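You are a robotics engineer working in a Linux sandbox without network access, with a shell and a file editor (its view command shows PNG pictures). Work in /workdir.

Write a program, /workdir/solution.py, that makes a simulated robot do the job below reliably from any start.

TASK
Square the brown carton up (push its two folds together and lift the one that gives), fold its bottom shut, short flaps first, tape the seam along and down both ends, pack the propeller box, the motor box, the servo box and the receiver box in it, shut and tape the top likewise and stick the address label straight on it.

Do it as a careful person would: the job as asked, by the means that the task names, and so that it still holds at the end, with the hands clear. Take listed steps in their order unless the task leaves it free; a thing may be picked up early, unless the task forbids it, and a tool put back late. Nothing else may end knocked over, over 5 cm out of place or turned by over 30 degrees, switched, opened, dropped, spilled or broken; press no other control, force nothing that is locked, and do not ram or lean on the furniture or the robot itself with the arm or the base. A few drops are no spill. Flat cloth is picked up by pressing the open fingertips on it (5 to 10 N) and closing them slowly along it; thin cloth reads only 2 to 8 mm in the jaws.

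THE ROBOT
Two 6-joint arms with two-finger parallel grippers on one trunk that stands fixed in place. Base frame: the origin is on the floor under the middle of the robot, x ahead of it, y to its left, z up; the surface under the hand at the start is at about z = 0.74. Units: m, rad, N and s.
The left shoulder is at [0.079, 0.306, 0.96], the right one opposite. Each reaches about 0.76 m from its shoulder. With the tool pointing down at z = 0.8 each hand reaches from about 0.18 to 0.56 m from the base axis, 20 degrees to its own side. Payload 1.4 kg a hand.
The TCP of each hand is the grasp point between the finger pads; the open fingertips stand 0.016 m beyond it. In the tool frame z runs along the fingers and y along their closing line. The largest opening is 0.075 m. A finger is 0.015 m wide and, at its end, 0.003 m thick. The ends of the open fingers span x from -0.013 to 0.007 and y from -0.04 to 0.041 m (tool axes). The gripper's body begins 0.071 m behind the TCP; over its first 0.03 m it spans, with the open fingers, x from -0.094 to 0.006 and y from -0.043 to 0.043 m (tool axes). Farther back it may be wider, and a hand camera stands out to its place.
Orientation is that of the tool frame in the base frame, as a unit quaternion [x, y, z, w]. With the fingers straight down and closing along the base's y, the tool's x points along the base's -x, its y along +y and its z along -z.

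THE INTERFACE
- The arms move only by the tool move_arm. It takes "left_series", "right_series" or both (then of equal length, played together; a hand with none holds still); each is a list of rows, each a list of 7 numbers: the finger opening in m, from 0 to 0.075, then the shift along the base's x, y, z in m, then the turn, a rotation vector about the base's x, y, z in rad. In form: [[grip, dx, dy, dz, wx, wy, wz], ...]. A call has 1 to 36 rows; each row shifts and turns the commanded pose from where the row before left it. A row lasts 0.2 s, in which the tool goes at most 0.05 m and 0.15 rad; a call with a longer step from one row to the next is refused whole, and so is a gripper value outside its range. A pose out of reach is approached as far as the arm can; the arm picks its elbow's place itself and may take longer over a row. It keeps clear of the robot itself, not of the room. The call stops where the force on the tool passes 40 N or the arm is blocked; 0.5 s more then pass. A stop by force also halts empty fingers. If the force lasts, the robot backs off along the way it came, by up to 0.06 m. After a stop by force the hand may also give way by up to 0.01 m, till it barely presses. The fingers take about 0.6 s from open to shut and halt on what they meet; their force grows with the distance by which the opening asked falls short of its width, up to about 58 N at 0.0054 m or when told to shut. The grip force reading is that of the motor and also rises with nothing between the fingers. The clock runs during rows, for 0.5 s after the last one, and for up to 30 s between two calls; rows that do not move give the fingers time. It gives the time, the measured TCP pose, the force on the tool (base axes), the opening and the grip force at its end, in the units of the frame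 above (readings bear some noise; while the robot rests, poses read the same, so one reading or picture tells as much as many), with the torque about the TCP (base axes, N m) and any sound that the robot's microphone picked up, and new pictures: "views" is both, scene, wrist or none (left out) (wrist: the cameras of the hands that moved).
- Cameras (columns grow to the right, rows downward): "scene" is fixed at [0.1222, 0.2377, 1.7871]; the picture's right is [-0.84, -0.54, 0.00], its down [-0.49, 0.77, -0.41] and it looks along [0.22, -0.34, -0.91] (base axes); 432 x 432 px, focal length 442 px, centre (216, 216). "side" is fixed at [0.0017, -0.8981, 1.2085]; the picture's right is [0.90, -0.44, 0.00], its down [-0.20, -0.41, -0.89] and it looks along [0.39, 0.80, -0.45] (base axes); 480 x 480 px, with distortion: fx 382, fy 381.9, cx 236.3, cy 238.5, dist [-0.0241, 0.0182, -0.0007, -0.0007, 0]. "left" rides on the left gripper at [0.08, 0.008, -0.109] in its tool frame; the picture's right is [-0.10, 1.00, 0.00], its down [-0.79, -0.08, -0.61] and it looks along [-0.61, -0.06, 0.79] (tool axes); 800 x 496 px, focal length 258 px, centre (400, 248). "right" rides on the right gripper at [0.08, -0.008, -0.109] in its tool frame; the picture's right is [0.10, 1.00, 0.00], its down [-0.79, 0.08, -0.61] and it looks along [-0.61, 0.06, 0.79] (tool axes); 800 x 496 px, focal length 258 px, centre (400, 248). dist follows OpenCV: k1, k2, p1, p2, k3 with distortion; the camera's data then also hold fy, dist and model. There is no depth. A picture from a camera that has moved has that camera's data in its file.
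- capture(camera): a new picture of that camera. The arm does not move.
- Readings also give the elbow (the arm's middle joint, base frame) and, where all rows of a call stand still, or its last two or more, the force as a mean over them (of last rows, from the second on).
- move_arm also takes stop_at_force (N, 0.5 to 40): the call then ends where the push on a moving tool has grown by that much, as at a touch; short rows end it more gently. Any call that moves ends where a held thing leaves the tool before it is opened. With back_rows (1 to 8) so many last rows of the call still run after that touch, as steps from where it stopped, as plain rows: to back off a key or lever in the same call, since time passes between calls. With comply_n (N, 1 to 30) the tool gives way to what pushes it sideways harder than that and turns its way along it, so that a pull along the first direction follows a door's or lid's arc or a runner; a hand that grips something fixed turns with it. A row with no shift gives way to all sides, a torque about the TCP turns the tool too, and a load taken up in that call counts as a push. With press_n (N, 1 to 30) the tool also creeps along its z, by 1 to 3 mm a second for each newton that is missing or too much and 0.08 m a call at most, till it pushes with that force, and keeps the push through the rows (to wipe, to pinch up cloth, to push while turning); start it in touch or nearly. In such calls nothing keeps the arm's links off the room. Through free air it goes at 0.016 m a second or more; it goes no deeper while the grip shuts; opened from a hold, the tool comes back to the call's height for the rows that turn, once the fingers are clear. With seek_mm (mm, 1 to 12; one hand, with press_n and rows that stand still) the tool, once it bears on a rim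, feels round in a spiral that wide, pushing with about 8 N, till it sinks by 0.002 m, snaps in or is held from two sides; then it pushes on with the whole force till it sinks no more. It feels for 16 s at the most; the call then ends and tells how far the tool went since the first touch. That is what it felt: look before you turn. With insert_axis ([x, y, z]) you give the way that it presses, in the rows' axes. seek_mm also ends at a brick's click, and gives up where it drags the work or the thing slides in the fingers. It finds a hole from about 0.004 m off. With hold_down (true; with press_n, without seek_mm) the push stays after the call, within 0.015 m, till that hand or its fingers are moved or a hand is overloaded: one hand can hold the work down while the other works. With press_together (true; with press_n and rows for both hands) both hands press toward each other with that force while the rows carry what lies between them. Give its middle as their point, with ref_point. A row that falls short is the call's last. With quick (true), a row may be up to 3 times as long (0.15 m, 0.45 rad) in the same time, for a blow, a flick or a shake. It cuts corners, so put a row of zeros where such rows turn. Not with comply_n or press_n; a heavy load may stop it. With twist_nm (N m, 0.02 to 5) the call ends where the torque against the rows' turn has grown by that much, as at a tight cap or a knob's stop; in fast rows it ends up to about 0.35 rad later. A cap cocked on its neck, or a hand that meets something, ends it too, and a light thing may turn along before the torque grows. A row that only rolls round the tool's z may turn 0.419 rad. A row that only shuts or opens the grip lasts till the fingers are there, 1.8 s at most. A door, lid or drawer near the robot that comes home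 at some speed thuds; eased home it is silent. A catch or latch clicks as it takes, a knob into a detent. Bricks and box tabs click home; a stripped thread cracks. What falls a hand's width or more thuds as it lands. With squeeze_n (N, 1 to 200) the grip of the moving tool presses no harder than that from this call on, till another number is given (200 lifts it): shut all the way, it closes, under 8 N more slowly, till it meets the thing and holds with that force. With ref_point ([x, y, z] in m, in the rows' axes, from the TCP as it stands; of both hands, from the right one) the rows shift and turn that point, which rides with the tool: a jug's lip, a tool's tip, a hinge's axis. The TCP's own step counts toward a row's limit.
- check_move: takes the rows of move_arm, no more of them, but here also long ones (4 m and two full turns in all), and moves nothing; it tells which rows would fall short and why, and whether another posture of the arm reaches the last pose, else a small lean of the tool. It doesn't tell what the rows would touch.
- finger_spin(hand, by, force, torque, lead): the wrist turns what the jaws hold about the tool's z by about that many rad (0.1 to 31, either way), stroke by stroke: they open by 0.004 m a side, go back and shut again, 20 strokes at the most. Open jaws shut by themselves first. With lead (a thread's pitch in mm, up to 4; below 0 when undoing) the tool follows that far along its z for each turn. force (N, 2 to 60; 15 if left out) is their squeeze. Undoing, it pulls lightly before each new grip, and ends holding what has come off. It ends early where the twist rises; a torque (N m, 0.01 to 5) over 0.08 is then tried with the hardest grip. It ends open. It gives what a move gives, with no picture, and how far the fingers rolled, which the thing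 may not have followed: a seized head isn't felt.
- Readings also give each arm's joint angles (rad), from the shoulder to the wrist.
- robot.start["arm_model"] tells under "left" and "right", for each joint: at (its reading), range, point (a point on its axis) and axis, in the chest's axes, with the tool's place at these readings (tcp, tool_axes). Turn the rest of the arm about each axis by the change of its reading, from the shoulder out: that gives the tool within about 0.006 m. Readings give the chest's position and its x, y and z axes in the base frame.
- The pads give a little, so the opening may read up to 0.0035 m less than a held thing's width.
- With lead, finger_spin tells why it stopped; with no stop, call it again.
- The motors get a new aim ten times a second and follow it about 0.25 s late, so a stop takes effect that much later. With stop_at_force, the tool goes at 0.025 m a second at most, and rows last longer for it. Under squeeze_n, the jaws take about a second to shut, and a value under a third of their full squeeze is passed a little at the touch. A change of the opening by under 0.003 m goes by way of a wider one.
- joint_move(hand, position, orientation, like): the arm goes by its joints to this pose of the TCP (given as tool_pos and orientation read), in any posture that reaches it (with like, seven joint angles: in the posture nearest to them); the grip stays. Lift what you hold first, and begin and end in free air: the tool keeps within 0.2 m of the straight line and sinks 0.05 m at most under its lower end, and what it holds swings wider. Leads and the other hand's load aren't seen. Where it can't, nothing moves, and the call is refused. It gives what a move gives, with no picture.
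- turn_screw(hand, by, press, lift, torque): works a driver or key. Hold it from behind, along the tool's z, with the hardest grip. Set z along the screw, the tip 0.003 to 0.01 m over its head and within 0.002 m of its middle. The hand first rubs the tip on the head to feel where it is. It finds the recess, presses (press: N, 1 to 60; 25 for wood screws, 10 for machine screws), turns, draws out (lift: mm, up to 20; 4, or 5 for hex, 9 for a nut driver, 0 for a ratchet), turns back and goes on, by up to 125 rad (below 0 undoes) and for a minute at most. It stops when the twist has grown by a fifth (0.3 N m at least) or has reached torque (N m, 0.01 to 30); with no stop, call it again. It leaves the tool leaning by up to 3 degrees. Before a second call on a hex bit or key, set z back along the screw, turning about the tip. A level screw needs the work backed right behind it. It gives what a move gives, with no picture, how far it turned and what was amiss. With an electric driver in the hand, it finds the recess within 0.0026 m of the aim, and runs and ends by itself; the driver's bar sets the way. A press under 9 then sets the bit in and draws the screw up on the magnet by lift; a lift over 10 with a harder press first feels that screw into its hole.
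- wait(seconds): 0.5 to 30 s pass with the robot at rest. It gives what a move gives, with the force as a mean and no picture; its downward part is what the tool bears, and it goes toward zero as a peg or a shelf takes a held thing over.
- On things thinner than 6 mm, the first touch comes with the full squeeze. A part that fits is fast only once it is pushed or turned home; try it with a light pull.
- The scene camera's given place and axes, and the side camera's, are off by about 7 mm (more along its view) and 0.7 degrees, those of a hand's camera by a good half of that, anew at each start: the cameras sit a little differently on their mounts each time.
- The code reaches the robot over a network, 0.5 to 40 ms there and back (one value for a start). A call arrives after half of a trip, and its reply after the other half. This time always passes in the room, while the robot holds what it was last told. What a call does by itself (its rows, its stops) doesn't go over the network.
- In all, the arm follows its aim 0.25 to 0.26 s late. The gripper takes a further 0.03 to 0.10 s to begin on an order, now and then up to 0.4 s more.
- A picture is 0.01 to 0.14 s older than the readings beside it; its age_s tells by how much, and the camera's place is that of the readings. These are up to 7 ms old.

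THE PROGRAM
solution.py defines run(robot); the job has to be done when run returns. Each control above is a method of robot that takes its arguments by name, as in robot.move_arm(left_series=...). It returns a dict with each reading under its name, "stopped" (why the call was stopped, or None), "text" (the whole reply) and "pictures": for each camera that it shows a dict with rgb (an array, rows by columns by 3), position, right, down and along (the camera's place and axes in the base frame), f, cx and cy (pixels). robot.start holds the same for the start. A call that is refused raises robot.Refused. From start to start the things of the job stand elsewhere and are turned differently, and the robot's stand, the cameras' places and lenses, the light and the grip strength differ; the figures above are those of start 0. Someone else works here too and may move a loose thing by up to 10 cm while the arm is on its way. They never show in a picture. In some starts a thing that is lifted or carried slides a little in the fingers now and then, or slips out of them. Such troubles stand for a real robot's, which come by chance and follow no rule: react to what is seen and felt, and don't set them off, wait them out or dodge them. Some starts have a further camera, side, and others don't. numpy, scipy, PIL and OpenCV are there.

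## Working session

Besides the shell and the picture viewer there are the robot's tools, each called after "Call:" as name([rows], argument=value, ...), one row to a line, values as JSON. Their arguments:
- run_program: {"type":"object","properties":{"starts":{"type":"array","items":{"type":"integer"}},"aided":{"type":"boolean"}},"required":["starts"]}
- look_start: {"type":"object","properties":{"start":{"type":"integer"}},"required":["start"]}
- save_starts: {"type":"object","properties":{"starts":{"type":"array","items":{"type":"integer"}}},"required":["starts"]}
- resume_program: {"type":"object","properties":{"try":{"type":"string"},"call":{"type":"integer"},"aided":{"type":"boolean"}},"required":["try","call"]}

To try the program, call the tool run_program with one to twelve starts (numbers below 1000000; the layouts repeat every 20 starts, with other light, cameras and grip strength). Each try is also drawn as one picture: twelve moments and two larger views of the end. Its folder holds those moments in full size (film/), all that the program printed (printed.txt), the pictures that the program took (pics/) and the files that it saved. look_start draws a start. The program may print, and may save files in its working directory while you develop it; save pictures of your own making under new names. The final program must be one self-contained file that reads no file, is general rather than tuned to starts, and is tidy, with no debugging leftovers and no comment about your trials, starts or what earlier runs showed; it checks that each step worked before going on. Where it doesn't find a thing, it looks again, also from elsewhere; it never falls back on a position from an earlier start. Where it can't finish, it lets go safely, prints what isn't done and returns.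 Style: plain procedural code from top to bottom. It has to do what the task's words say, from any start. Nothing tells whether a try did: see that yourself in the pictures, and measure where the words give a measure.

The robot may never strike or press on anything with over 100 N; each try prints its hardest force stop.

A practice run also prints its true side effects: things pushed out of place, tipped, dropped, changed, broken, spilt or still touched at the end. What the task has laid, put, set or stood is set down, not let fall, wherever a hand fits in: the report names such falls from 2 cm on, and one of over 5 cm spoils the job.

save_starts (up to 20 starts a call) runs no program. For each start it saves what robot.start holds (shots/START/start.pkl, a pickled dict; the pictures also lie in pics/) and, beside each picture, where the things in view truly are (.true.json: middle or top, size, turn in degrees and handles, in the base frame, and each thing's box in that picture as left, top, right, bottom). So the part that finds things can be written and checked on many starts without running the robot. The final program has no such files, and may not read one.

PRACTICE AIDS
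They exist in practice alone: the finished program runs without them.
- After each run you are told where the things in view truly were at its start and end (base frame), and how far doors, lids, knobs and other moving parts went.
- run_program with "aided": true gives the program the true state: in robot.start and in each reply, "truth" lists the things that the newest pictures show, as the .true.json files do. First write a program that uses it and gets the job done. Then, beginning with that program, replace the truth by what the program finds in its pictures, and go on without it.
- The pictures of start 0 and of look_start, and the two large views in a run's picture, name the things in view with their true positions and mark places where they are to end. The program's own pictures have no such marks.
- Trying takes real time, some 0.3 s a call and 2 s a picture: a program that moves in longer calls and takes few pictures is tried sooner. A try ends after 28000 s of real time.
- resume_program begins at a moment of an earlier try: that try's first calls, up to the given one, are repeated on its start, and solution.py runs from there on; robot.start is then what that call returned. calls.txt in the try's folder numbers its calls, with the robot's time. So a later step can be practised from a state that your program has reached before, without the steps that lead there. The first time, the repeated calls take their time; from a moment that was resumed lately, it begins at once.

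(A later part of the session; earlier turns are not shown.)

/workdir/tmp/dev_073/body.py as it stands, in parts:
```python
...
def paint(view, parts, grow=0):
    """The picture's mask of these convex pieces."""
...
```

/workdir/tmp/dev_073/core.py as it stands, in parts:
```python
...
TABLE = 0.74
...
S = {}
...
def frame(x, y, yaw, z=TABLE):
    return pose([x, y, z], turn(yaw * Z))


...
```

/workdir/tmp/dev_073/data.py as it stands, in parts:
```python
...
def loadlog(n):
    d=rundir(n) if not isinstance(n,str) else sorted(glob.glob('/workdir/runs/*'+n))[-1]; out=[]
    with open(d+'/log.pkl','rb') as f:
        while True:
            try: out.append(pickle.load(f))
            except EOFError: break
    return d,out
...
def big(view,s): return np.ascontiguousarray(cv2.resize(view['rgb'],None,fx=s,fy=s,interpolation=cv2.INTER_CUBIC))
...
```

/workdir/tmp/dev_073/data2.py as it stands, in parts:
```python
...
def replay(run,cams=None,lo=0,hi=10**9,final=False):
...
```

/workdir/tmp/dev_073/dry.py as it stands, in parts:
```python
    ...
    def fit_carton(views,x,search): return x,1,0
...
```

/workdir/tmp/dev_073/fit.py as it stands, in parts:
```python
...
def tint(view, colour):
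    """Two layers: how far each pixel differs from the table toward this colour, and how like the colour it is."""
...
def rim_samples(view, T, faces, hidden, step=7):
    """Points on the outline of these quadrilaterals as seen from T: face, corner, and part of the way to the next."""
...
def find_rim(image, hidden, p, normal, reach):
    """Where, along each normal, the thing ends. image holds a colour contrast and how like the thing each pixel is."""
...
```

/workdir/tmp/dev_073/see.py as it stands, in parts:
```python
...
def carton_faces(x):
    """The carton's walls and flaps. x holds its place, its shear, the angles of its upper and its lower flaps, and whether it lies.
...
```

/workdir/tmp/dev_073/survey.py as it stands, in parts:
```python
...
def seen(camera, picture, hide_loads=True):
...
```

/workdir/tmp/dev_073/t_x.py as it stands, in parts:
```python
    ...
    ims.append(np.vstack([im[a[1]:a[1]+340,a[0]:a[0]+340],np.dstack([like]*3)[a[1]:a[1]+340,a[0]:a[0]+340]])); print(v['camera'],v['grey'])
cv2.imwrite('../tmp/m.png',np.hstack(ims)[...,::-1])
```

```bash
cd /workdir/dev; cat flaps.py; ./G 073_start88 | sed -n '/MARK 8/,$p' | cut -c1-200; ./G 073_start88 612 630 | cut -c1-170
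```

```text
from handle import *


def on_flap(top, n, angle, out, along, off=0):
    """The point over the flap of the wall that faces n, that far out from its hinge, and the flap's outer normal."""
    up, normal = (rot(np.cross(n, Z), angle) @ v for v in (Z, n))
    hinge = n * (WIDE / 2, LONG / 2, 0) + (top - BOARD * abs(n[1])) * Z
    return hinge + out * up + along * np.abs(np.cross(n, Z)) + (BOARD + 0.004 + off) * normal, normal


def short_pose(hand, F, top, angle, off=0, push=0):
    at = lambda *values: np.interp(angle, [0, 45, 90, 150], values)
    if hand == "left":
        n, along, R = Y, 0, axes(at(-105, -95, -90, -90), at(55, 45, 35, 22), at(40, 20, 0, 0))
    else:
        n, along, R = -Y, -0.01, axes(at(34, 39, 44, 50), at(55, 35, 22, 5), at(80, 50, 20, 0))
    p, normal = on_flap(top, n, angle, at(0.062, 0.062, 0.06, 0.052), along, off)
    return bearing(hand, F @ tip(p, R), -push * F[:3, :3] @ normal)


def long_pose(hand, F, top, angle, off=0, push=0):
    at = lambda *values: np.interp(angle, [0, 45, 90], values)
    if hand == "left":
        n, along, R = X, 0.07, axes(at(-114, -112, -110), at(68, 60, 52), at(-80, -45, -10))
    else:
        n, along, R = -X, 0.06, axes(at(15, 35, 32), at(36, 32, 32), at(92, 100, 95))
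    p, normal = on_flap(top, n, angle, at(0.068, 0.064, 0.06), along, off)
    return bearing(hand, F @ tip(p, R), -push * F[:3, :3] @ normal)


def lying_pose(F, top, height):
    """The right hand lies across both short flaps: its fingertips on the left one, its heel on the right one."""
    at = lambda *values: np.interp(height, [0, 0.035], values)
    return F @ tip([at(-0.023, -0.006), 0.062, top - 0.002 + height], axes(at(79, 84), 42 - 120 * height, 180))


def hinge_pose(F, top, angle, off=0):
    """The left hand's jaws round the left edge of the far long flap, which stands at this angle."""
    return F @ pose([(WIDE + BOARD) / 2, 0, top], rot(Y, -angle)) @ pose([0, 0.103 + off, 0.06 + off / 3], axes(-90, 62))


def over_pose(hand, F, top, angle, off=0, push=0):
    """The right hand reaches over the near long flap and bears down on the far one."""
    return bearing(hand, F @ tip(on_flap(top, X, angle, 0.055, -0.06, off)[0], axes(60, 20)), -push * Z)


def to_flap(hand, place, F, top, angle=0):
    hover(hand, place(hand, F, top, angle, 0.02), 0)


def bend(place, F, top, push, speed=0.06, **angles):
    """Take each hand named through its flap's angles."""
    play({h: route(h, [place(h, F, top, a, 0, push * min(1, a / 30)) for a in angles[h]], speed) for h in angles})


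def fold_short(most, rest):
    """Bend the short flaps in, beyond flat as far as there is room, so that their creases set."""
    F, top = carton_frame()
    for hand in HANDS[::-1]:
        to_flap(hand, short_pose, F, top)
    check_unmoved()
    expect(upper=(0, 0, *rest))
    bend(short_pose, F, top, 3, **{h: np.linspace(0, a, 10) for h, a in zip(HANDS, most)})
    pause(10)
    bend(short_pose, F, top, 0, 0.09, **{h: np.linspace(a, 45, 5)[1:] for h, a in zip(HANDS, most)})
    see_carton()


def start_long(F, top):
    """Get the long flaps over short flaps that spring up: the right hand keeps these down till a long flap does."""
    far = flaps()[1]
    lead = hover("left", hinge_pose(F, top, far, 0.05), 0.04)
    check_unmoved()
    go("left", shifted(hinge_pose(F, top, far), lead), speed=0.06)
    lead = settle({"left": hinge_pose(F, top, far)})["left"]
    go("left", aimed("left"), grip=0, squeeze_n=200)
    DBG[0]("pinched", gap("left"))
    require(gap("left") > 0.0008, "the jaws have missed the far flap")
    go("left", shifted(hinge_pose(F, top, 0), lead), speed=0.05, spin=0.3)
    ahead = hover("right", lying_pose(F, top, 0.1), 0)
    go("right", *[shifted(lying_pose(F, top, height), ahead) for height in (0.035, 0)], speed=0.06)
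    settle({"right": lying_pose(F, top, 0)})
    DBG[0]("show", "lying")
    go("left", *[shifted(hinge_pose(F, top, a), lead) for a in (12, 24, 35)], speed=0.05, spin=0.3)
    go("right", shifted(lying_pose(F, top, 0), 0.1 * Z), speed=0.08)
    go("left", *[shifted(hinge_pose(F, top, a), lead) for a in (50, 65)], speed=0.05, spin=0.3)
    expect(upper=(0, 65, 88, 88))
    to_flap("right", over_pose, F, top, 62)
    bend(over_pose, F, top, 1, right=(64,))
    DBG[0]("show", "far")
    go("left", aimed("left"), aimed("left"), grip=0.022)
    go("left", shifted(hinge_pose(F, top, 65, 0.05), lead), speed=0.08)
    bend(over_pose, F, top, 8, right=(75, 90))
    expect(upper=(0, 88, 88, 88))
    to_flap("left", long_pose, F, top, 90)
    go("left", bearing("left", long_pose("left", F, top, 90), -18 * Z - 3 * F[:3, 0]), speed=0.06)
    DBG[0]("show", "ready")
    go("right", over_pose("right", F, top, 90, 0.03), speed=0.08)
    to_flap("right", long_pose, F, top)
    bend(long_pose, F, top, 5, right=(0, 10, 20, 35))
    DBG[0]("show", "near")
    bend(long_pose, F, top, 5, right=(50, 70, 90))


def fold_long(springy):
    """Bend the long flaps down over the short ones and hold them there till their creases set."""
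    F, top = carton_frame()
    if springy:
        start_long(F, top)
    else:
        for hand in HANDS[::-1]:
            to_flap(hand, long_pose, F, top)
        check_unmoved()
        bend(long_pose, F, top, 5, **{h: (0, 10, 20, 35, 50, 70, 90) for h in HANDS})
    DBG[0]("show", "both")
    expect(upper=(52, 52, 88, 88))
    pause(25)
    bend(long_pose, F, top, 0, 0.09, **{h: (75, 60, 45, 30) for h in HANDS})
    see_carton()
624== MARK 8 fold the top's short flaps: call 624 t=1020 wall 1180 cpu 113
641  > carton 0.389 -0.142 yaw 26.6 sh 3 up [-2 -1  7  6] lo [90 90 90 90]  share 0.84 | TRUE mid 0.386 -0.140 0.052 yaw -63 tilt 90 BB=90 FB=90 LT=58 LW=88 RB=90 RT=79
641Trouble: a short flap still stands up
641  > TROUBLE a short flap still stands up @ require<short_flaps<attempt
643  > show trouble mid 0.386 -0.140 0.052 yaw -63 tilt 90 BB=90 RB=90 RT=79
660  > carton 0.389 -0.142 yaw 26.6 sh 3 up [-2 -1  8 11] lo [90 90 90 90]  share 0.85 | TRUE mid 0.386 -0.140 0.052 yaw -63 tilt 90 FB=90 LT=58 LW=88 RB=90 RT=79
668Trouble: the carton has moved
668  > TROUBLE the carton has moved @ require<check_unmoved<fold_short<short_flaps<attempt
670  > show trouble mid 0.386 -0.140 0.052 yaw -63 tilt 90 FB=90 LT=58 LW=88 RB=90 RT=79
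687  > carton 0.388 -0.142 yaw 26.6 sh 3 up [-2 -1  9 15] lo [90 90 90 90]  share 0.85 | TRUE mid 0.386 -0.140 0.052 yaw -63 tilt 90 FB=90 LT=58 LW=88 RB=90 RT=79
695Trouble: the carton has moved
695  > TROUBLE the carton has moved @ require<check_unmoved<fold_short<short_flaps<attempt
697  > show trouble mid 0.386 -0.140 0.052 yaw -63 tilt 90 FB=90 LT=58 LW=88 RB=90 RT=79
709  > show end mid 0.386 -0.140 0.052 yaw -63 tilt 90 RB=90 RT=79
#612 t=1000 release<stow R e=-2,-2,-3 a=1 F=0,-1,0 g=56.0 
#613 t=1003 stow<pack R e=0,-0,-7 a=1 F=-0,-1,-1 g=56.0 
#614 t=1004 travel<in_carton R e=-4,-4,-6 a=1 F=2,1,-1 g=56.0 
  > inside receiver box 0.004
#617 t=1008 travel<see_carton L e=-5,6,-3 a=2 F=-2,0,-1 g=56.2 
#618 t=1010 travel<see_carton R e=0,3,-3 a=1 F=-0,-0,0 g=56.0 
#621 t=1014 travel<park L e=1,1,-0 a=1 F=1,0,0 g=56.2 
#622 t=1018 travel<park R e=-1,-6,-2 a=2 F=-2,2,-1 g=56.0 
    guess 0.387 -0.145 yaw 27.4 sh 3 up [ 3  0  5 -1] lo [90 90 90 90]  -> 0.391 -0.143 yaw 27.1 sh 3 up [ 2 -1  5 -1] lo [90 90 90 90]  0.83
  > carton 0.391 -0.143 yaw 27.1 sh 3 up [ 2 -1  5 -1] lo [90 90 90 90]  share 0.83 | TRUE mid 0.389 -0.144 0.052 yaw -63 tilt 90 BB=90 FT=-2 LB=90 LW=88 RB=90
#624 t=1020 <module><_run_code 
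== MARK 8 fold the top's short flaps: call 624 t=1020 wall 1180 cpu 113
#625 t=1022 travel<hover R e=-1,-4,-7 a=1 F=-2,1,1 g=4.8 
#626 t=1023 settle<hover R e=-0,-5,-10 a=1 F=0,-1,-1 g=0.1 
#627 t=1024 settle<hover R e=1,-4,-7 a=1 F=2,-2,-1 g=0.1 
#628 t=1025 settle<hover R e=1,-4,-6 a=1 F=2,-3,-0 g=0.1 
#629 t=1028 travel<hover L e=-1,2,-2 a=2 F=1,-0,3 g=0.0 
#630 t=1029 settle<hover L e=-1,2,-1 a=1 F=-2,1,0 g=0.0 
```

```bash
cd /workdir/dev; ./G 073_start88 631 662 | grep -E "guess|carton|bare|bend" | cut -c1-200; python3 mont.py 073_start88 3 520 637 638 641; cat fit.py | sed -n '/^def fit_shape/,$p'
```

```text
  > bare 0
#632 t=1034 bend<fold_short L e=5,-7,8 a=3 F=-2,3,2 g=0.0 R e=-6,8,-3 a=3 F=-4,2,4 g=0.1 
#634 t=1048 bend<fold_short L e=-2,1,-3 a=1 F=3,-3,0 g=0.0 R e=-1,-5,-8 a=2 F=2,2,-2 g=0.1 
#635 t=1050 travel<see_carton L e=9,-0,2 a=3 F=-0,1,-1 g=0.0 
#636 t=1055 travel<see_carton R e=-2,-3,-7 a=2 F=0,0,2 g=0.1 
    guess 0.391 -0.143 yaw 27.1 sh 3 up [ 0  0 60 80] lo [90 90 90 90]  -> 0.389 -0.142 yaw 26.6 sh 3 up [ 2 -1 60 79] lo [90 90 90 90]  0.77
    guess 0.391 -0.143 yaw 27.1 sh 3 up [ 2 -1  5 -1] lo [90 90 90 90]  -> 0.389 -0.142 yaw 26.6 sh 3 up [-2 -1  7  6] lo [90 90 90 90]  0.84
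  > carton 0.389 -0.142 yaw 26.6 sh 3 up [-2 -1  7  6] lo [90 90 90 90]  share 0.84 | TRUE mid 0.386 -0.140 0.052 yaw -63 tilt 90 BB=90 FB=90 LT=58 LW=88 RB=90 RT=79
#654 t=1080 travel<see_carton L e=-2,1,-1 a=1 F=-2,0,-1 g=15.2 
#655 t=1084 travel<see_carton R e=-2,-1,-3 a=3 F=0,0,1 g=15.0 
    guess 0.389 -0.142 yaw 26.6 sh 3 up [-2 -1  7  6] lo [90 90 90 90]  -> 0.389 -0.142 yaw 26.6 sh 3 up [-2 -1  8 11] lo [90 90 90 90]  0.85
  > carton 0.389 -0.142 yaw 26.6 sh 3 up [-2 -1  8 11] lo [90 90 90 90]  share 0.85 | TRUE mid 0.386 -0.140 0.052 yaw -63 tilt 90 FB=90 LT=58 LW=88 RB=90 RT=79
(1560, 520)
def fit_shape(views, colour, shape, x, spread):
    """Fit x so that the faces shape(x) have the outline that the views show, each camera being a little off.

    Returns x, the share of the outline in view that is found there, and how far x may be off."""
    n = len(x)
    slack = [[0.002] * 3 + [0.005] * 3 if view["camera"] in HANDS else [0.001] * 3 + [0.0005] * 3 for view in views]

    def scene(y):
        return shape(y[:n]), [view["T"] @ nudge(d) for view, d in zip(views, y[n:].reshape(-1, 6))]

    y, C, tally = fit_outline(scene, np.r_[x, np.zeros(6 * len(views))], np.r_[spread, np.ravel(slack)], views, (12, 8, 6, 4, 3, 2, 2), colour)
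    return y[:n], tally[:, 1].sum() / (tally[:, 0].sum() + 2), np.sqrt(np.diag(C))[:n]


def nudge(x):
    return pose(x[:3], turn(x[3:6]))
```

View /workdir/tmp/m.png

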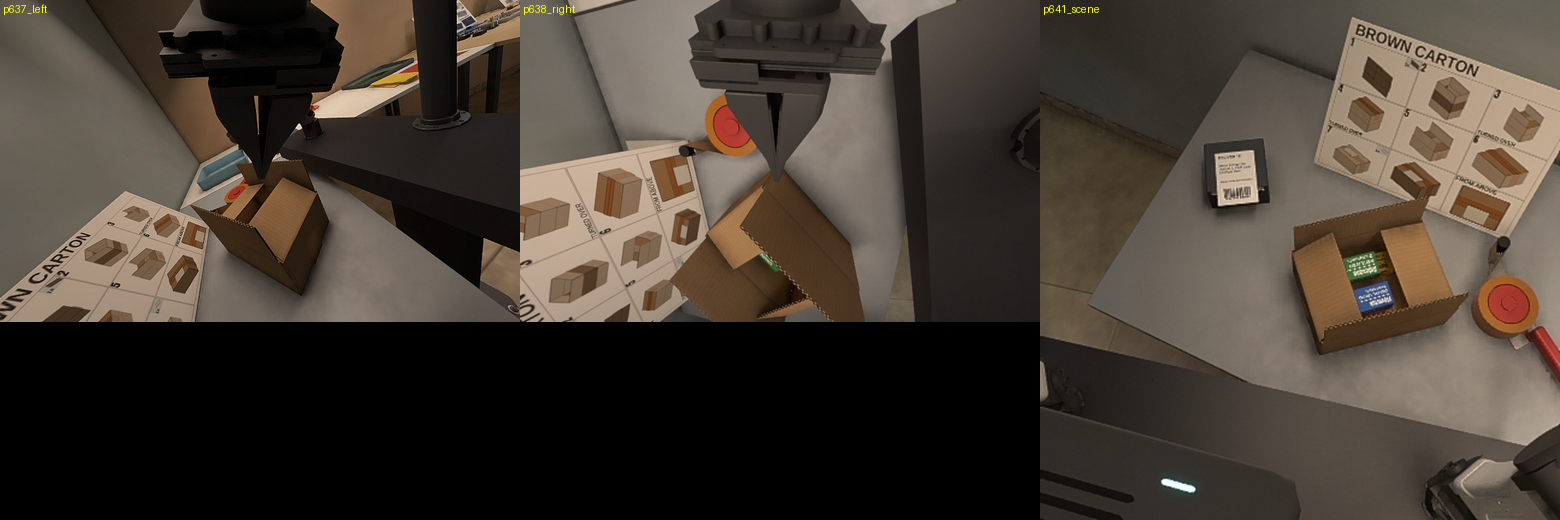

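```bash
cd /workdir/dev; cat fit.py | sed -n '1,/^def fit_shape/p'; cat data2.py
```

```text
from body import *

LONG, WIDE, HIGH, BOARD, FLAP = 0.24, 0.17, 0.101, 0.0035, 0.085
CELL = 0.005
# Each colour's hue and its leeway in degrees, its least saturation, and the mix of red, green and blue that sets it off.
COLOURS = {"red": (6, 22, 0.35, (1, -1, 0)), "yellow": (80, 12, 0.6, (0, 1, -1)), "green": (140, 22, 0.2, (-1.5, 1.5, 0)),
           "blue": (238, 20, 0.2, (-1.5, 0, 1.5))}


def ramp(x, a, b):
    return np.clip((x - a) / (b - a), 0, 1).astype(np.float32)


def table_grey(view):
    """The table's colour in this picture."""
    spots = np.array([[x, y, TABLE] for x in np.arange(0.22, 0.62, 0.01) for y in np.arange(-0.5, 0.2, 0.01)])
    px = project(view, spots[(spots - view["T"][:3, 3]) @ view["T"][:3, 2] > 0.03])
    c = sample(view["smooth"], px[((px > 0) & (px < np.array(view["rgb"].shape[1::-1]) - 1)).all(1)]) + 1
    c = c[(c[:, 1] > 0.8 * np.median(c[:, 1])) & (np.abs(np.log(c[:, 0] * c[:, 2] / c[:, 1] ** 2)) < 0.2) & (np.log(c[:, 0] / c[:, 2]) > -0.1)]
    warm = np.log(c[:, 0] / c[:, 2])
    return np.median(c[warm < np.percentile(warm, 10) + 0.15], 0)


def tint(view, colour):
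    """Two layers: how far each pixel differs from the table toward this colour, and how like the colour it is."""
    if colour not in view:
        lin = (view["smooth"] / view["grey"]).astype(np.float32)
        u, w = np.moveaxis(-np.diff(np.log(lin + 0.03)), -1, 0)
        strength, light = np.hypot(u, w), lin[..., 1]
        if colour == "brown":
            level = lin[..., 0] - lin[..., 2]
            like = ramp(u, 0.08, 0.16) * ramp(w, 0.08, 0.18) * ramp(w - u, -0.25, -0.1) * ramp(w - 2 * u, 0.45, 0.25) * ramp(level, 0.06, 0.11)
        elif colour == "redness":
            level, like = u, (u + 3) / 4
        elif colour == "white":
            level, like = light - 0.6, ramp(light, 1.05, 1.3) * ramp(strength, 0.2, 0.12)
        elif colour == "table":
            level, like = light, ramp(light, 0.55, 0.7) * ramp(light, 1.4, 1.25) * ramp(strength, 0.11, 0.07)
        else:
            hue, leeway, least, mix = COLOURS[colour]
            level = lin @ np.float32(mix)
            like = ramp(np.abs((np.degrees(np.arctan2(w, u)) - hue + 180) % 360 - 180), 1.5 * leeway, leeway) * ramp(strength, 0.8 * least, 1.2 * least)
        view[colour] = np.dstack([level, like])
    return view[colour]


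def rim_samples(view, T, faces, hidden, step=7):
    """Points on the outline of these quadrilaterals as seen from T: face, corner, and part of the way to the next."""
    scale = 3
    px = project(view, faces, T)
    front = (((faces - T[:3, 3]) @ T[:3, 2]) > 0.01).all(1)
    h, w = hidden.shape
    cover = np.zeros((h * scale, w * scale), np.uint8)
    for face, quad, whole in zip(faces, px, front):
        if not whole:
            fine = np.linspace(face, np.roll(face, -1, 0), 30).reshape(-1, 3)
            quad = project(view, fine[(fine - T[:3, 3]) @ T[:3, 2] > 0.01], T)
        if len(quad) > 2:
            cv2.fillConvexPoly(cover, cv2.convexHull(((quad + 0.5) * scale).astype(np.int32)), 1)
    picks = []
    for i, face in enumerate(faces):
        for k in range(4):
            n = int(np.clip(np.linalg.norm(px[i, k] - px[i, (k + 1) % 4]) / step, 2, 60))
            picks += [(i, k, t) for t in (np.arange(n) + 0.5) / n]
    picks = np.array(picks)
    i, k = picks[:, 0].astype(int), picks[:, 1].astype(int)
    P = rim_points(faces, picks)
    p = project(view, P, T)
    along = project(view, P + 1e-3 * (faces[i, (k + 1) % 4] - faces[i, k]), T) - p
    normal = along[:, ::-1] * [1, -1] / (np.linalg.norm(along, axis=1, keepdims=True) + 1e-12)
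    inward = project(view, P + 1e-2 * (faces[i].mean(1) - P), T) - p
    normal *= np.where((normal * inward).sum(1) > 0, -1, 1)[:, None]
    ok = ((P - T[:3, 3]) @ T[:3, 2] > 0.02) & ((p > 3) & (p < [w - 4, h - 4])).all(1)
    ok &= sample(cover, (p + 1.5 * normal + 0.5) * scale) == 0
    ok &= sample(cover, (p - 2 * normal + 0.5) * scale) == 1
    ok &= sample(hidden, p) == 0
    return picks[ok], p[ok], normal[ok]


def rim_points(faces, picks):
    i, k, t = picks[:, 0].astype(int), picks[:, 1].astype(int), picks[:, 2:]
    return faces[i, k] * (1 - t) + faces[i, (k + 1) % 4] * t


def find_rim(image, hidden, p, normal, reach):
    """Where, along each normal, the thing ends. image holds a colour contrast and how like the thing each pixel is."""
    d = np.arange(-reach - 3, reach + 3.01, 0.5)
    px = p[:, None] + d[:, None] * normal[:, None]
    level, like = np.moveaxis(sample(image, px), -1, 0)
    blind = (sample(hidden, px) > 0) | ((px < 1) | (px > np.array(hidden.shape[::-1]) - 2)).any(-1)
    n = len(d) - 12
    inside = sum(level[:, j:j + n] for j in (1, 2, 3, 4)) / 4
    outside = sum(level[:, j:j + n] for j in (8, 9, 10, 11)) / 4
    score = (inside - outside) / (np.abs(inside) + 0.1) * like[:, 2:2 + n] * ~(blind[:, :n] | blind[:, 12:])
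    best = (score * np.exp(-0.5 * (d[6:-6] / reach) ** 2)).argmax(1)
    rows = np.arange(len(p))[:, None]
    near = best[:, None] + np.arange(2, 11)
    slope = np.maximum(level[rows, near - 1] - level[rows, near + 1], 0) ** 2 + 1e-9
    return (slope * d[near]).sum(1) / slope.sum(1), ramp(score[rows[:, 0], best], 0.2, 0.45)


def fit_outline(scene, x, spread, views, reaches, colour):
    """Fit x so that the faces of scene(x) = (faces, camera poses) have the outline that the views show.

    Returns x, its covariance, and for each view the rim points expected and those found where expected."""
    start, x, spread = np.array(x, float), np.array(x, float), np.array(spread, float)
    for reach in reaches:
        faces, cameras = scene(x)
        found = []
        for view, T in zip(views, cameras):
            picks, p, normal = rim_samples(view, T, faces, view["hidden"])
            shift, weight = find_rim(tint(view, colour), view["hidden"], p, normal, reach) if len(p) else (np.zeros(0),) * 2
            found.append((picks, p + shift[:, None] * normal, normal, weight))

        def misses(x):
            faces, cameras = scene(x)
            return [((project(v, rim_points(faces, f[0]), T) - f[1]) * f[2]).sum(1) for v, T, f in zip(views, cameras, found)]

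        weight = np.concatenate([f[3] for f in found])
        now = np.concatenate(misses(x))
        J = np.column_stack([(np.concatenate(misses(x + 1e-3 * e)) - now) / 1e-3 for e in np.diag(spread)])
        step = np.zeros(len(x))
        for scale in (reach / 2, reach / 3, reach / 4, reach / 4):
            w = weight / (1 + ((now + J @ step) / scale) ** 2) ** 2 / max(1, reach / 4) ** 2
            H = J.T @ (w[:, None] * J) + np.eye(len(x))
            step = -np.linalg.solve(H, J.T @ (w * now) + (x - start) / spread)
        x = x + step * spread
    tally = np.array([(len(m), ((np.abs(m) < 1.5) & (f[3] > 0.3)).sum()) for m, f in zip(misses(x), found)])
    return x, np.linalg.inv(H) * np.outer(spread, spread), tally


def table_map(view, colour, cells):
    """How like this colour the picture is at these places, from -1 to 1, and 0 where it does not show them."""
    px = project(view, cells)
    known = ((cells - view["T"][:3, 3]) @ view["T"][:3, 2] > 0.03) & ((px > 1) & (px < np.array(view["rgb"].shape[1::-1]) - 2)).all(-1)
    return (2 * sample(tint(view, colour)[..., 1], px) - 1) * (known & (sample(view["hidden"], px) == 0))


def level_grid(middle, span, height):
    x, y = np.meshgrid(*[c + np.arange(-span, span, CELL) for c in middle[:2]], indexing="ij")
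    return np.dstack([x, y, np.full(x.shape, height)])


def match(views, colour, faces, near, span, yaws):
    """The place (x, y, yaw), within span of near, where the outline of these faces best covers the colour, and how well."""
    size = np.linalg.norm(faces[..., :2], axis=-1).max()
    half, band = int(size / CELL) + 14, min(0.025, 0.4 * size) / CELL
    cells = level_grid(near, span + half * CELL, TABLE + faces[..., 2].max())
    votes = [table_map(view, colour, cells) for view in views]
    allowed = (np.linalg.norm(cells[..., :2] - near[:2], axis=-1) < span) & (np.abs(cells[..., :2] - (0.42, -0.1)) < (0.36, 0.68)).all(-1)
    best = (-np.inf,)
    for yaw in yaws:
        points, score, shown = apply(frame(*near[:2], yaw), faces), 0, 0
        for view, vote in zip(views, votes):
            eye, cover = view["T"][:3, 3], np.zeros((2 * half + 1,) * 2, np.uint8)
            shadow = eye + (points - eye) * (cells[0, 0, 2] - eye[2]) / (points[..., 2:] - eye[2])
            for quad in (shadow[..., 1::-1] - near[1::-1]) / CELL + half:
                cv2.fillConvexPoly(cover, cv2.convexHull((16 * quad).astype(np.int32)), 1, shift=4)
            inside, outside = (cv2.distanceTransform(m, cv2.DIST_L2, 3) for m in (cover, 1 - cover))
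            kernel, ring = np.where(inside > band, 0.3, cover), (outside > 0) & (outside <= band)
            kernel = (kernel / kernel.sum() - ring / ring.sum()).astype(np.float32) / 2
            score = score + cv2.filter2D(vote, -1, kernel, borderType=cv2.BORDER_CONSTANT)
            shown = shown + cv2.filter2D(np.abs(vote), -1, np.abs(kernel), borderType=cv2.BORDER_CONSTANT)
        score = np.where(allowed, score / np.maximum(shown, 1) ** 0.5, -1)
        k = np.unravel_index(score.argmax(), score.shape)
        if score[k] > best[0]:
            best = (score[k], np.array([*cells[k][:2], yaw]))
    return best[::-1]


def fit_shape(views, colour, shape, x, spread):
"""Replay logged pictures as views, with the calibration that the run had at its end (or at that call)."""
from data import *
from survey import *
def replay(run,cams=None,lo=0,hi=10**9,final=False):
    d,L=loadlog(run); last=None
    for k,name,kw,e,st in L:
        if 'left_tool_pos' in e: last=e
        if not lo<=k<=hi: continue
        for c,p in e['pictures'].items():
            if cams and c not in cams: continue
            im=cv2.imread(f'{d}/p{k:03d}_{c}.png')
            if im is None: continue
            S.update(load={h:NO_LOAD for h in HANDS}); S.update(L[-1][4] if final else st); S['reading']=last
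            v=seen(c,dict(p,rgb=im[...,::-1].copy())); v['k']=k; v['truth']={t['name']:t for t in e.get('truth',[])}
            yield v
def start_view(i,c='scene'):
    d,T=shot(i)
    class R: start=d
    begin(R); v=seen(c,d['pictures'][c]); v['truth']=T; return v
def outline(v,faces,s=2,crop=None,col=(0,255,0),img=None):
    img=big(v,s) if img is None else img
    picks,p,n=rim_samples(v,v['T'],faces,v['hidden'],3)
    for q in p: cv2.circle(img,tuple((((q+0.5)*s-0.5)*16).astype(int)),10,col,-1,cv2.LINE_AA,4)
    if crop and len(p):
        lo=np.maximum((p.min(0)-crop)*s,0).astype(int); hi=((p.max(0)+crop)*s).astype(int); img=img[lo[1]:hi[1],lo[0]:hi[0]]
    return img
```

```bash
cd /workdir/dev; cat > t_2.py <<'EOF'
from data2 import *
from main import *
np.set_printoptions(precision=3,suppress=True,linewidth=200)
V=list(replay('073_start88',None,637,641)); V=V[-1:]+V[:-1]
rows=[]
for x in S['guesses']:
    y,share,_=fit_carton(V,x,False); print(np.degrees(y[4:8]),share)
    ims=[]
    for v in V:
        F=carton_faces(y); picks,p,n=rim_samples(v,v['T'],F,v['hidden']); sh,w=find_rim(tint(v,'brown'),v['hidden'],p,n,3)
        img=big(v,2); ok=(np.abs(sh)<2.5)&(w>0.3); print(v['camera'],len(p),ok.sum())
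        for q,o in zip(p,ok): cv2.circle(img,tuple((q*2).astype(int)),2,(0,255,0) if o else (0,0,255),-1)
        lo=np.maximum((p.min(0)-25)*2,0).astype(int); hi=((p.max(0)+25)*2).astype(int); img=img[lo[1]:hi[1],lo[0]:hi[0]]
        ims.append(cv2.resize(img,(int(img.shape[1]*380/img.shape[0]),380)))
    rows.append(np.hstack(ims))
W=max(r.shape[1] for r in rows); cv2.imwrite('../tmp/m.png',np.vstack([np.pad(r,((0,0),(0,W-r.shape[1]),(0,0))) for r in rows]))
EOF
python3 t_2.py
```

```text
[ 1.853 -0.789 60.141 79.282] 0.7723785166240409
scene 101 96
left 137 106
right 139 92
[-2.275 -0.679  7.446  6.377] 0.8404558404558404
scene 94 78
left 128 99
right 130 97
```

View /workdir/tmp/m.png

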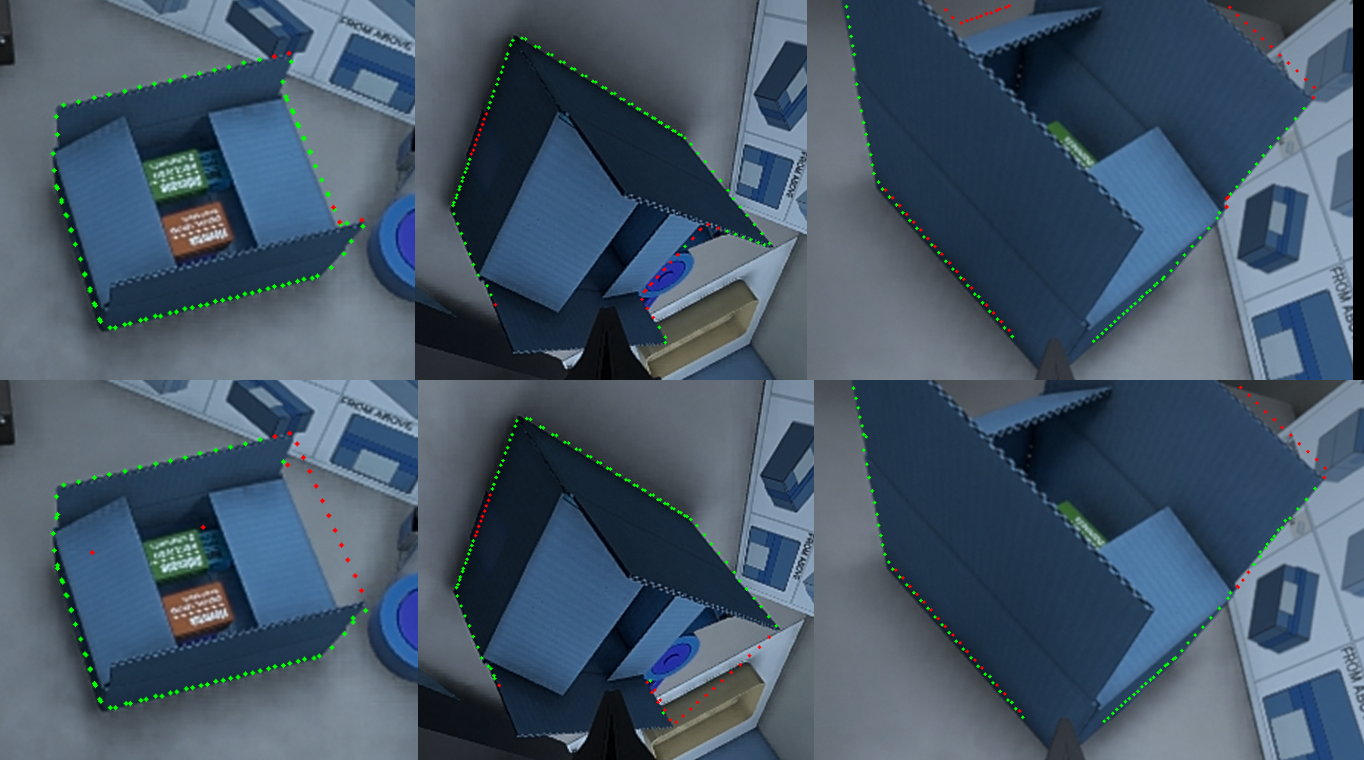

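```bash
cd /workdir/dev; cat > t_hyp.py <<'EOF'
import sys,pickle,glob,os
from data import *
from main import *
np.set_printoptions(precision=3,suppress=True,linewidth=200)
def areas(V,y):
    out=[]
    for v in V:
        m=paint(v,carton_faces(y))>v['hidden']; s=(np.linalg.norm(v['T'][:3,3]-frame(*y[:3],TABLE+0.08)[:3,3])/v['f'])**2
        out.append([s*tint(v,c)[...,1][m].sum() for c in('brown','table','white')]+[s*m.sum()])
    return np.array(out)
res=[]
for run in sys.argv[2:]:
    d,L=loadlog(run); last=None; V={}
    txt=open(d+'/log.txt').read()
    for k,name,kw,e,st in L:
        if 'left_tool_pos' in e: last=e
        if name=='capture' and f"#{k} pic {kw['camera']} see_carton" in txt:
            c=kw['camera']; S.update(st); S['reading']=last
            V[c]=seen(c,dict(e['pictures'][c],rgb=cv2.imread(f'{d}/p{k:03d}_{c}.png')[...,::-1].copy()))
            if c=='scene' and len(S['guesses'])>1:
                views=[V['scene'],V['left'],V['right']]; G=[]
                for x in S['guesses']:
                    if not any(np.abs(x-g).max()<0.02 for g in G): G.append(x)
                fits=[fit_carton(views,x,False) for x in G]
                res.append((run,k,st.get('step'),[(x,y,sh,areas(views,y)) for x,(y,sh,_) in zip(G,fits)]))
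pickle.dump(res,open(sys.argv[1],'wb'))
EOF
export OMP_NUM_THREADS=1 OPENBLAS_NUM_THREADS=1; A=$(cd ../runs; ls -d 071_start* | grep -v 76); B=$(cd ../runs; ls -d 073_start*); time (python3 t_hyp.py ../tmp/h1.pkl $A & python3 t_hyp.py ../tmp/h2.pkl $B; wait); ls -la ../tmp/h?.pkl
```

```text
-rw-r--r-- 1 agent agent 106959 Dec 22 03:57 ../tmp/h1.pkl
-rw-r--r-- 1 agent agent 130013 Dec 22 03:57 ../tmp/h2.pkl
real	3m59.956s
user	7m3.893s
sys	0m3.400s
```

```bash
cd /workdir/dev; ./G 073_start98 | sed -n '/MARK 8/,$p' | cut -c1-200; ./G 073_start98 624 662 | cut -c1-170 | grep -v settle
```

```text
587== MARK 8 fold the top's short flaps: call 587 t=982 wall 1172 cpu 120
606  > carton 0.388 -0.164 yaw 28.8 sh 3 up [ 3 -1 61 80] lo [90 90 90 90]  share 0.79 | TRUE mid 0.389 -0.168 0.052 yaw -61 tilt 90 BB=90 FB=90 LT=56 LW=88 RB=90 RT=73
607== MARK 9 fold the top's long flaps: call 607 t=1025 wall 1215 cpu 124
615  > pinched 0.0022
625  > show lying mid 0.389 -0.168 0.052 yaw -61 tilt 90 BB=90 FB=90 LB=90 LT=90 LW=88 RB=90 RT=97
633  > show far mid 0.390 -0.175 0.052 yaw -62 tilt 90 FB=90 FT=64 LB=90 LT=89 LW=88 RB=90 RT=87
641  > show ready yaw -58 tilt 90 BB=90 FB=90 FT=35 LB=90 LT=88 LW=88 RB=90 RT=83
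648  > show near mid 0.314 -0.189 0.052 yaw -58 tilt 90 BB=90 FB=90 FT=35 LB=90 LT=88 LW=88 RT=83
651  > show both mid 0.324 -0.185 0.061 yaw -56 tilt 84 BB=90 FB=90 FT=25 LB=90 LT=88 LW=88 RB=90 RT=80
660  > carton 0.334 -0.181 yaw 39.6 sh 3 up [ 4 85 88 88] lo [90 90 90 90]  share 0.68 | TRUE mid 0.334 -0.185 0.052 yaw -50 tilt 90 BB=90 FB=90 FT=24 LT=88 LW=88 RB=90 RT=80
660Trouble: the long flaps do not lie over the short ones
660  > TROUBLE the long flaps do not lie over the short ones @ require<long_flaps<attempt
662  > show trouble mid 0.334 -0.185 0.052 yaw -50 tilt 90 BB=90 FB=90 FT=24 LT=88 RB=90 RT=80
679  > carton 0.333 -0.180 yaw 39.6 sh 3 up [ 4 85 88 88] lo [90 90 90 90]  share 0.67 | TRUE mid 0.334 -0.185 0.052 yaw -50 tilt 90 BB=90 FB=90 FT=24 LB=90 LT=88 LW=88 RB=90 RT=80
679Trouble: the left hand finds no free way
679  > TROUBLE the left hand finds no free way @ require<travel<hover<clamp_and_carry<to_work_spot<long_flaps
681  > show trouble mid 0.334 -0.185 0.052 yaw -50 tilt 90 BB=90 FB=90 FT=24 LT=88 RB=90 RT=80
698  > carton 0.333 -0.181 yaw 40.2 sh 2 up [ 4 85 88 88] lo [90 90 90 90]  share 0.71 | TRUE mid 0.334 -0.185 0.052 yaw -50 tilt 90 BB=90 FB=90 FT=24 LT=88 LW=88 RB=90 RT=80
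698Trouble: the left hand finds no free way
698  > TROUBLE the left hand finds no free way @ require<travel<hover<clamp_and_carry<to_work_spot<long_flaps
700  > show trouble mid 0.334 -0.185 0.052 yaw -50 tilt 90 BB=90 FB=90 FT=24 LT=88 RB=90 RT=80
712  > show end mid 0.334 -0.185 0.052 yaw -50 tilt 90 BB=90 FB=90 FT=24 LT=88 RB=90 RT=80
  > show lying mid 0.389 -0.168 0.052 yaw -61 tilt 90 BB=90 FB=90 LB=90 LT=90 LW=88 RB=90 RT=97
#626 t=1049 start_long<fold_long L e=-1,0,-2 a=2 F=-0,1,5 g=2.2 
#627 t=1050 start_long<fold_long R e=3,-2,1 a=1 F=0,0,-1 g=0.0 
#628 t=1053 start_long<fold_long L e=-0,-1,-1 a=1 F=-1,0,4 g=2.2 
#629 t=1060 travel<hover R e=-2,1,5 a=2 F=-4,-0,-0 g=0.0 
#631 t=1061 bend<start_long R e=-2,-1,2 a=1 F=4,-0,-1 g=0.0 
  > show far mid 0.390 -0.175 0.052 yaw -62 tilt 90 FB=90 FT=64 LB=90 LT=89 LW=88 RB=90 RT=87
#634 t=1062 start_long<fold_long L e=-1,-1,0 a=1 F=-0,0,1 g=21.8 
#635 t=1064 start_long<fold_long L e=0,-0,-3 a=1 F=2,-1,-2 g=21.9 
#636 t=1065 bend<start_long R e=4,1,6 a=1 F=1,1,2 g=0.0 
#637 t=1070 travel<hover L e=10,-3,4 a=4 F=-1,3,1 g=0.0 
#639 t=1073 start_long<fold_long L e=3,-3,2 a=2 F=0,1,2 g=0.0 
  > show ready yaw -58 tilt 90 BB=90 FB=90 FT=35 LB=90 LT=88 LW=88 RB=90 RT=83
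#642 t=1074 start_long<fold_long R e=1,-2,-0 a=0 F=0,0,-2 g=0.0 
#643 t=1080 travel<hover R e=-4,-2,1 a=2 F=1,-1,1 g=0.0 
#646 t=1084 bend<start_long R e=-2,-4,1 a=1 F=-2,1,-1 g=0.0 
  > show near mid 0.314 -0.189 0.052 yaw -58 tilt 90 BB=90 FB=90 FT=35 LB=90 LT=88 LW=88 RT=83
#649 t=1086 bend<start_long R e=12,5,13 a=5 F=-6,-4,14 g=0.0 
  > show both mid 0.324 -0.185 0.061 yaw -56 tilt 84 BB=90 FB=90 FT=25 LB=90 LT=88 LW=88 RB=90 RT=80
#652 t=1111 fold_long<long_flaps 
#653 t=1114 bend<fold_long L e=1,3,-6 a=2 F=-3,1,1 g=0.0 R e=1,0,2 a=1 F=2,-0,1 g=0.0 
#654 t=1118 travel<see_carton L e=1,-3,-3 a=2 F=0,1,-2 g=0.0 
#655 t=1119 travel<see_carton R e=12,-4,-0 a=3 F=-2,-0,-0 g=0.0 
#658 t=1123 travel<park L e=4,1,-3 a=2 F=2,1,1 g=0.0 
#659 t=1126 travel<park R e=2,2,3 a=2 F=-1,1,-0 g=0.0 
    guess 0.388 -0.164 yaw 28.8 sh 3 up [52 52 88 88] lo [90 90 90 90]  -> 0.362 -0.180 yaw 39.9 sh 3 up [54 53 88 88] lo [90 90 90 90]  0.22
    guess 0.388 -0.164 yaw 28.8 sh 3 up [ 0 88 88 88] lo [90 90 90 90]  -> 0.363 -0.171 yaw 37.4 sh 3 up [ 0 88 88 88] lo [90 90 90 90]  0.08
    guess 0.388 -0.164 yaw 28.8 sh 3 up [ 0 65 88 88] lo [90 90 90 90]  -> 0.359 -0.174 yaw 39.9 sh 3 up [ 0 57 88 88] lo [90 90 90 90]  0.19
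    guess 0.388 -0.164 yaw 28.8 sh 3 up [ 3 -1 61 80] lo [90 90 90 90]  -> 0.403 -0.153 yaw 22.1 sh 3 up [ 1  4 61 80] lo [90 90 90 90]  0.04
    guess 0.388 -0.164 yaw 28.8 sh 3 up [52 52 88 88] lo [90 90 90 90]  -> 0.334 -0.181 yaw 39.6 sh 3 up [80 59 88 88] lo [90 90 90 90]  0.62
    guess 0.388 -0.164 yaw 28.8 sh 3 up [ 0 88 88 88] lo [90 90 90 90]  -> 0.334 -0.181 yaw 39.6 sh 3 up [ 4 85 88 88] lo [90 90 90 90]  0.68
    guess 0.388 -0.164 yaw 28.8 sh 3 up [ 0 65 88 88] lo [90 90 90 90]  -> 0.334 -0.181 yaw 39.6 sh 3 up [ 4 69 88 88] lo [90 90 90 90]  0.63
    guess 0.388 -0.164 yaw 28.8 sh 3 up [ 3 -1 61 80] lo [90 90 90 90]  -> 0.334 -0.180 yaw 39.6 sh 3 up [ 4  4 59 80] lo [90 90 90 90]  0.65
  > carton 0.334 -0.181 yaw 39.6 sh 3 up [ 4 85 88 88] lo [90 90 90 90]  share 0.68 | TRUE mid 0.334 -0.185 0.052 yaw -50 tilt 90 BB=90 FB=90 FT=24 LT=88 LW=88 RB=90 RT=8
Trouble: the long flaps do not lie over the short ones
  > TROUBLE the long flaps do not lie over the short ones @ require<long_flaps<attempt
  > show trouble mid 0.334 -0.185 0.052 yaw -50 tilt 90 BB=90 FB=90 FT=24 LT=88 RB=90 RT=80
```

```bash
cd /workdir/dev; ls ../runs/073_start98/p6[2-4]*; python3 mont.py 073_start98 3 480 624 632 640 625 633 641;  ./G 073_start98 607 642 | cut -c1-170 | tail -32; for s in 83 84 87 90 93 95 96 97 99; do ./G 073_start$s | grep -E "show (far|ready)" | cut -c1-130;  grep -A4 "show far" ../runs/073_start$s/log.txt | grep "bend<start_long" | cut -c1-100; done
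```

```text
../runs/073_start98/p624_scene.png
../runs/073_start98/p625_side.png
../runs/073_start98/p632_scene.png
../runs/073_start98/p633_side.png
../runs/073_start98/p640_scene.png
../runs/073_start98/p641_side.png
../runs/073_start98/p647_scene.png
../runs/073_start98/p648_side.png
(1440, 960)
#609 t=1030 settle<hover L e=-1,5,-4 a=2 F=-2,2,1 g=40.1 
  > bare 0
#611 t=1031 start_long<fold_long L e=-1,1,1 a=1 F=-3,2,-0 g=40.1 
#612 t=1032 settle<start_long L e=-1,0,0 a=0 F=0,0,1 g=40.1 
#613 t=1033 settle<start_long L e=-1,1,-2 a=1 F=-1,0,0 g=40.1 
#614 t=1033 settle<start_long L e=-1,1,-4 a=1 F=-2,0,-1 g=40.1 
#615 t=1034 start_long<fold_long L e=-1,1,-3 a=1 F=-2,1,-0 g=2.2 
  > pinched 0.0022
#616 t=1035 start_long<fold_long L e=-2,0,-3 a=1 F=2,-1,0 g=2.2 
#617 t=1039 travel<hover R e=1,-6,1 a=2 F=0,-0,1 g=0.0 
#618 t=1040 settle<hover R e=0,-4,3 a=1 F=1,-0,1 g=0.0 
#619 t=1041 settle<hover R e=1,-2,3 a=1 F=-0,-0,2 g=0.0 
#620 t=1042 settle<hover R e=1,-2,3 a=1 F=-0,-1,1 g=0.0 
#621 t=1044 start_long<fold_long R e=-2,-1,8 a=1 F=-0,0,4 g=0.0 
#622 t=1045 settle<start_long R e=-2,-0,9 a=2 F=-3,1,4 g=0.0 
#623 t=1046 settle<start_long R e=-2,0,9 a=2 F=-3,0,5 g=0.0 
  > show lying mid 0.389 -0.168 0.052 yaw -61 tilt 90 BB=90 FB=90 LB=90 LT=90 LW=88 RB=90 RT=97
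#626 t=1049 start_long<fold_long L e=-1,0,-2 a=2 F=-0,1,5 g=2.2 
#627 t=1050 start_long<fold_long R e=3,-2,1 a=1 F=0,0,-1 g=0.0 
#628 t=1053 start_long<fold_long L e=-0,-1,-1 a=1 F=-1,0,4 g=2.2 
#629 t=1060 travel<hover R e=-2,1,5 a=2 F=-4,-0,-0 g=0.0 
#630 t=1060 settle<hover R e=-2,-1,4 a=1 F=-3,-0,-1 g=0.0 
#631 t=1061 bend<start_long R e=-2,-1,2 a=1 F=4,-0,-1 g=0.0 
  > show far mid 0.390 -0.175 0.052 yaw -62 tilt 90 FB=90 FT=64 LB=90 LT=89 LW=88 RB=90 RT=87
#634 t=1062 start_long<fold_long L e=-1,-1,0 a=1 F=-0,0,1 g=21.8 
#635 t=1064 start_long<fold_long L e=0,-0,-3 a=1 F=2,-1,-2 g=21.9 
#636 t=1065 bend<start_long R e=4,1,6 a=1 F=1,1,2 g=0.0 
#637 t=1070 travel<hover L e=10,-3,4 a=4 F=-1,3,1 g=0.0 
#638 t=1071 settle<hover L e=11,-4,5 a=4 F=1,2,2 g=0.0 
#639 t=1073 start_long<fold_long L e=3,-3,2 a=2 F=0,1,2 g=0.0 
  > show ready yaw -58 tilt 90 BB=90 FB=90 FT=35 LB=90 LT=88 LW=88 RB=90 RT=83
#642 t=1074 start_long<fold_long R e=1,-2,-0 a=0 F=0,0,-2 g=0.0 
625  > show far mid 0.385 -0.147 0.052 yaw -63 tilt 90 BB=90 FB=90 FT=64 LB=90 LT=89 LW=88 RB=90 RT=87
634  > show ready mid 0.385 -0.147 0.052 yaw -63 tilt 90 BB=90 FB=90 FT=90 LB=90 LT=90 LW=88 RB=90 RT=90
#628 t=1075 bend<start_long R e=2,4,3 a=1 F=3,2,6 g=0.0 
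609  > show far mid 0.378 -0.162 0.052 yaw -63 tilt 90 FB=90 FT=64 LB=90 LT=89 LW=88 RB=90 RT=87
618  > show ready mid 0.378 -0.162 0.052 yaw -62 tilt 90 BB=90 FB=90 FT=90 LB=90 LT=90 LW=88 RB=90 RT=90
#612 t=1042 bend<start_long R e=6,4,7 a=2 F=0,1,6 g=0.0 
654  > show far mid 0.385 -0.161 0.052 yaw -63 tilt 90 FB=90 FT=64 LB=90 LT=89 LW=88 RB=90 RT=87
663  > show ready mid 0.385 -0.161 0.052 yaw -63 tilt 90 FB=90 FT=90 LB=90 LT=90 LW=88 RB=90 RT=90
#657 t=1093 bend<start_long R e=4,3,3 a=1 F=-1,2,8 g=0.0 
615  > show far mid 0.387 -0.147 0.052 yaw -64 tilt 90 BB=90 FB=90 FT=65 LB=90 LT=89 LW=88 RB=90 RT=87
623  > show ready mid 0.387 -0.147 0.052 yaw -64 tilt 90 BB=90 FB=90 FT=90 LB=90 LT=90 LW=88 RB=90 RT=90
#618 t=1063 bend<start_long R e=2,5,2 a=2 F=2,2,8 g=0.0 
610  > show far mid 0.393 -0.153 0.052 yaw -63 tilt 90 BB=90 FB=90 FT=64 LB=90 LT=89 LW=88 RB=90 RT=87
620  > show ready mid 0.393 -0.153 0.052 yaw -63 tilt 90 BB=90 FB=90 FT=90 LB=90 LT=90 LW=88 RB=90 RT=90
#613 t=1078 bend<start_long R e=6,6,2 a=2 F=3,2,10 g=0.0 
601  > show far mid 0.386 -0.132 0.052 yaw -65 tilt 90 FB=90 FT=64 LB=90 LT=89 LW=88 RB=90 RT=87
611  > show ready mid 0.386 -0.132 0.052 yaw -65 tilt 90 BB=90 FB=90 FT=90 LB=90 LT=90 LW=88 RB=90 RT=90
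#604 t=1097 bend<start_long R e=6,5,3 a=2 F=2,2,5 g=0.2 
584  > show far mid 0.371 -0.164 0.052 yaw -61 tilt 90 FB=90 FT=64 LB=90 LT=89 LW=88 RB=90 RT=87
594  > show ready mid 0.370 -0.165 0.052 yaw -61 tilt 90 BB=90 FB=90 FT=90 LB=90 LT=90 LW=88 RB=90 RT=90
#587 t=1028 bend<start_long R e=4,5,3 a=1 F=0,1,7 g=0.0 
553  > show far mid 0.393 -0.154 0.052 yaw -63 tilt 90 FB=90 FT=64 LB=90 LT=89 LW=88 RB=90 RT=87
562  > show ready mid 0.393 -0.153 0.052 yaw -62 tilt 90 BB=90 FB=90 FT=90 LB=90 LT=90 LW=88 RB=90 RT=90
#556 t=1039 bend<start_long R e=6,5,7 a=2 F=2,1,6 g=0.2 
564  > show far yaw -64 tilt 90 FB=90 FT=64 LB=90 LT=89 LW=88 RB=90 RT=87
574  > show ready mid 0.383 -0.155 0.052 yaw -64 tilt 90 BB=90 FB=90 FT=90 LB=90 LT=90 LW=88 RB=90 RT=90
#567 t=1050 bend<start_long R e=2,3,2 a=2 F=3,0,6 g=0.4 
```

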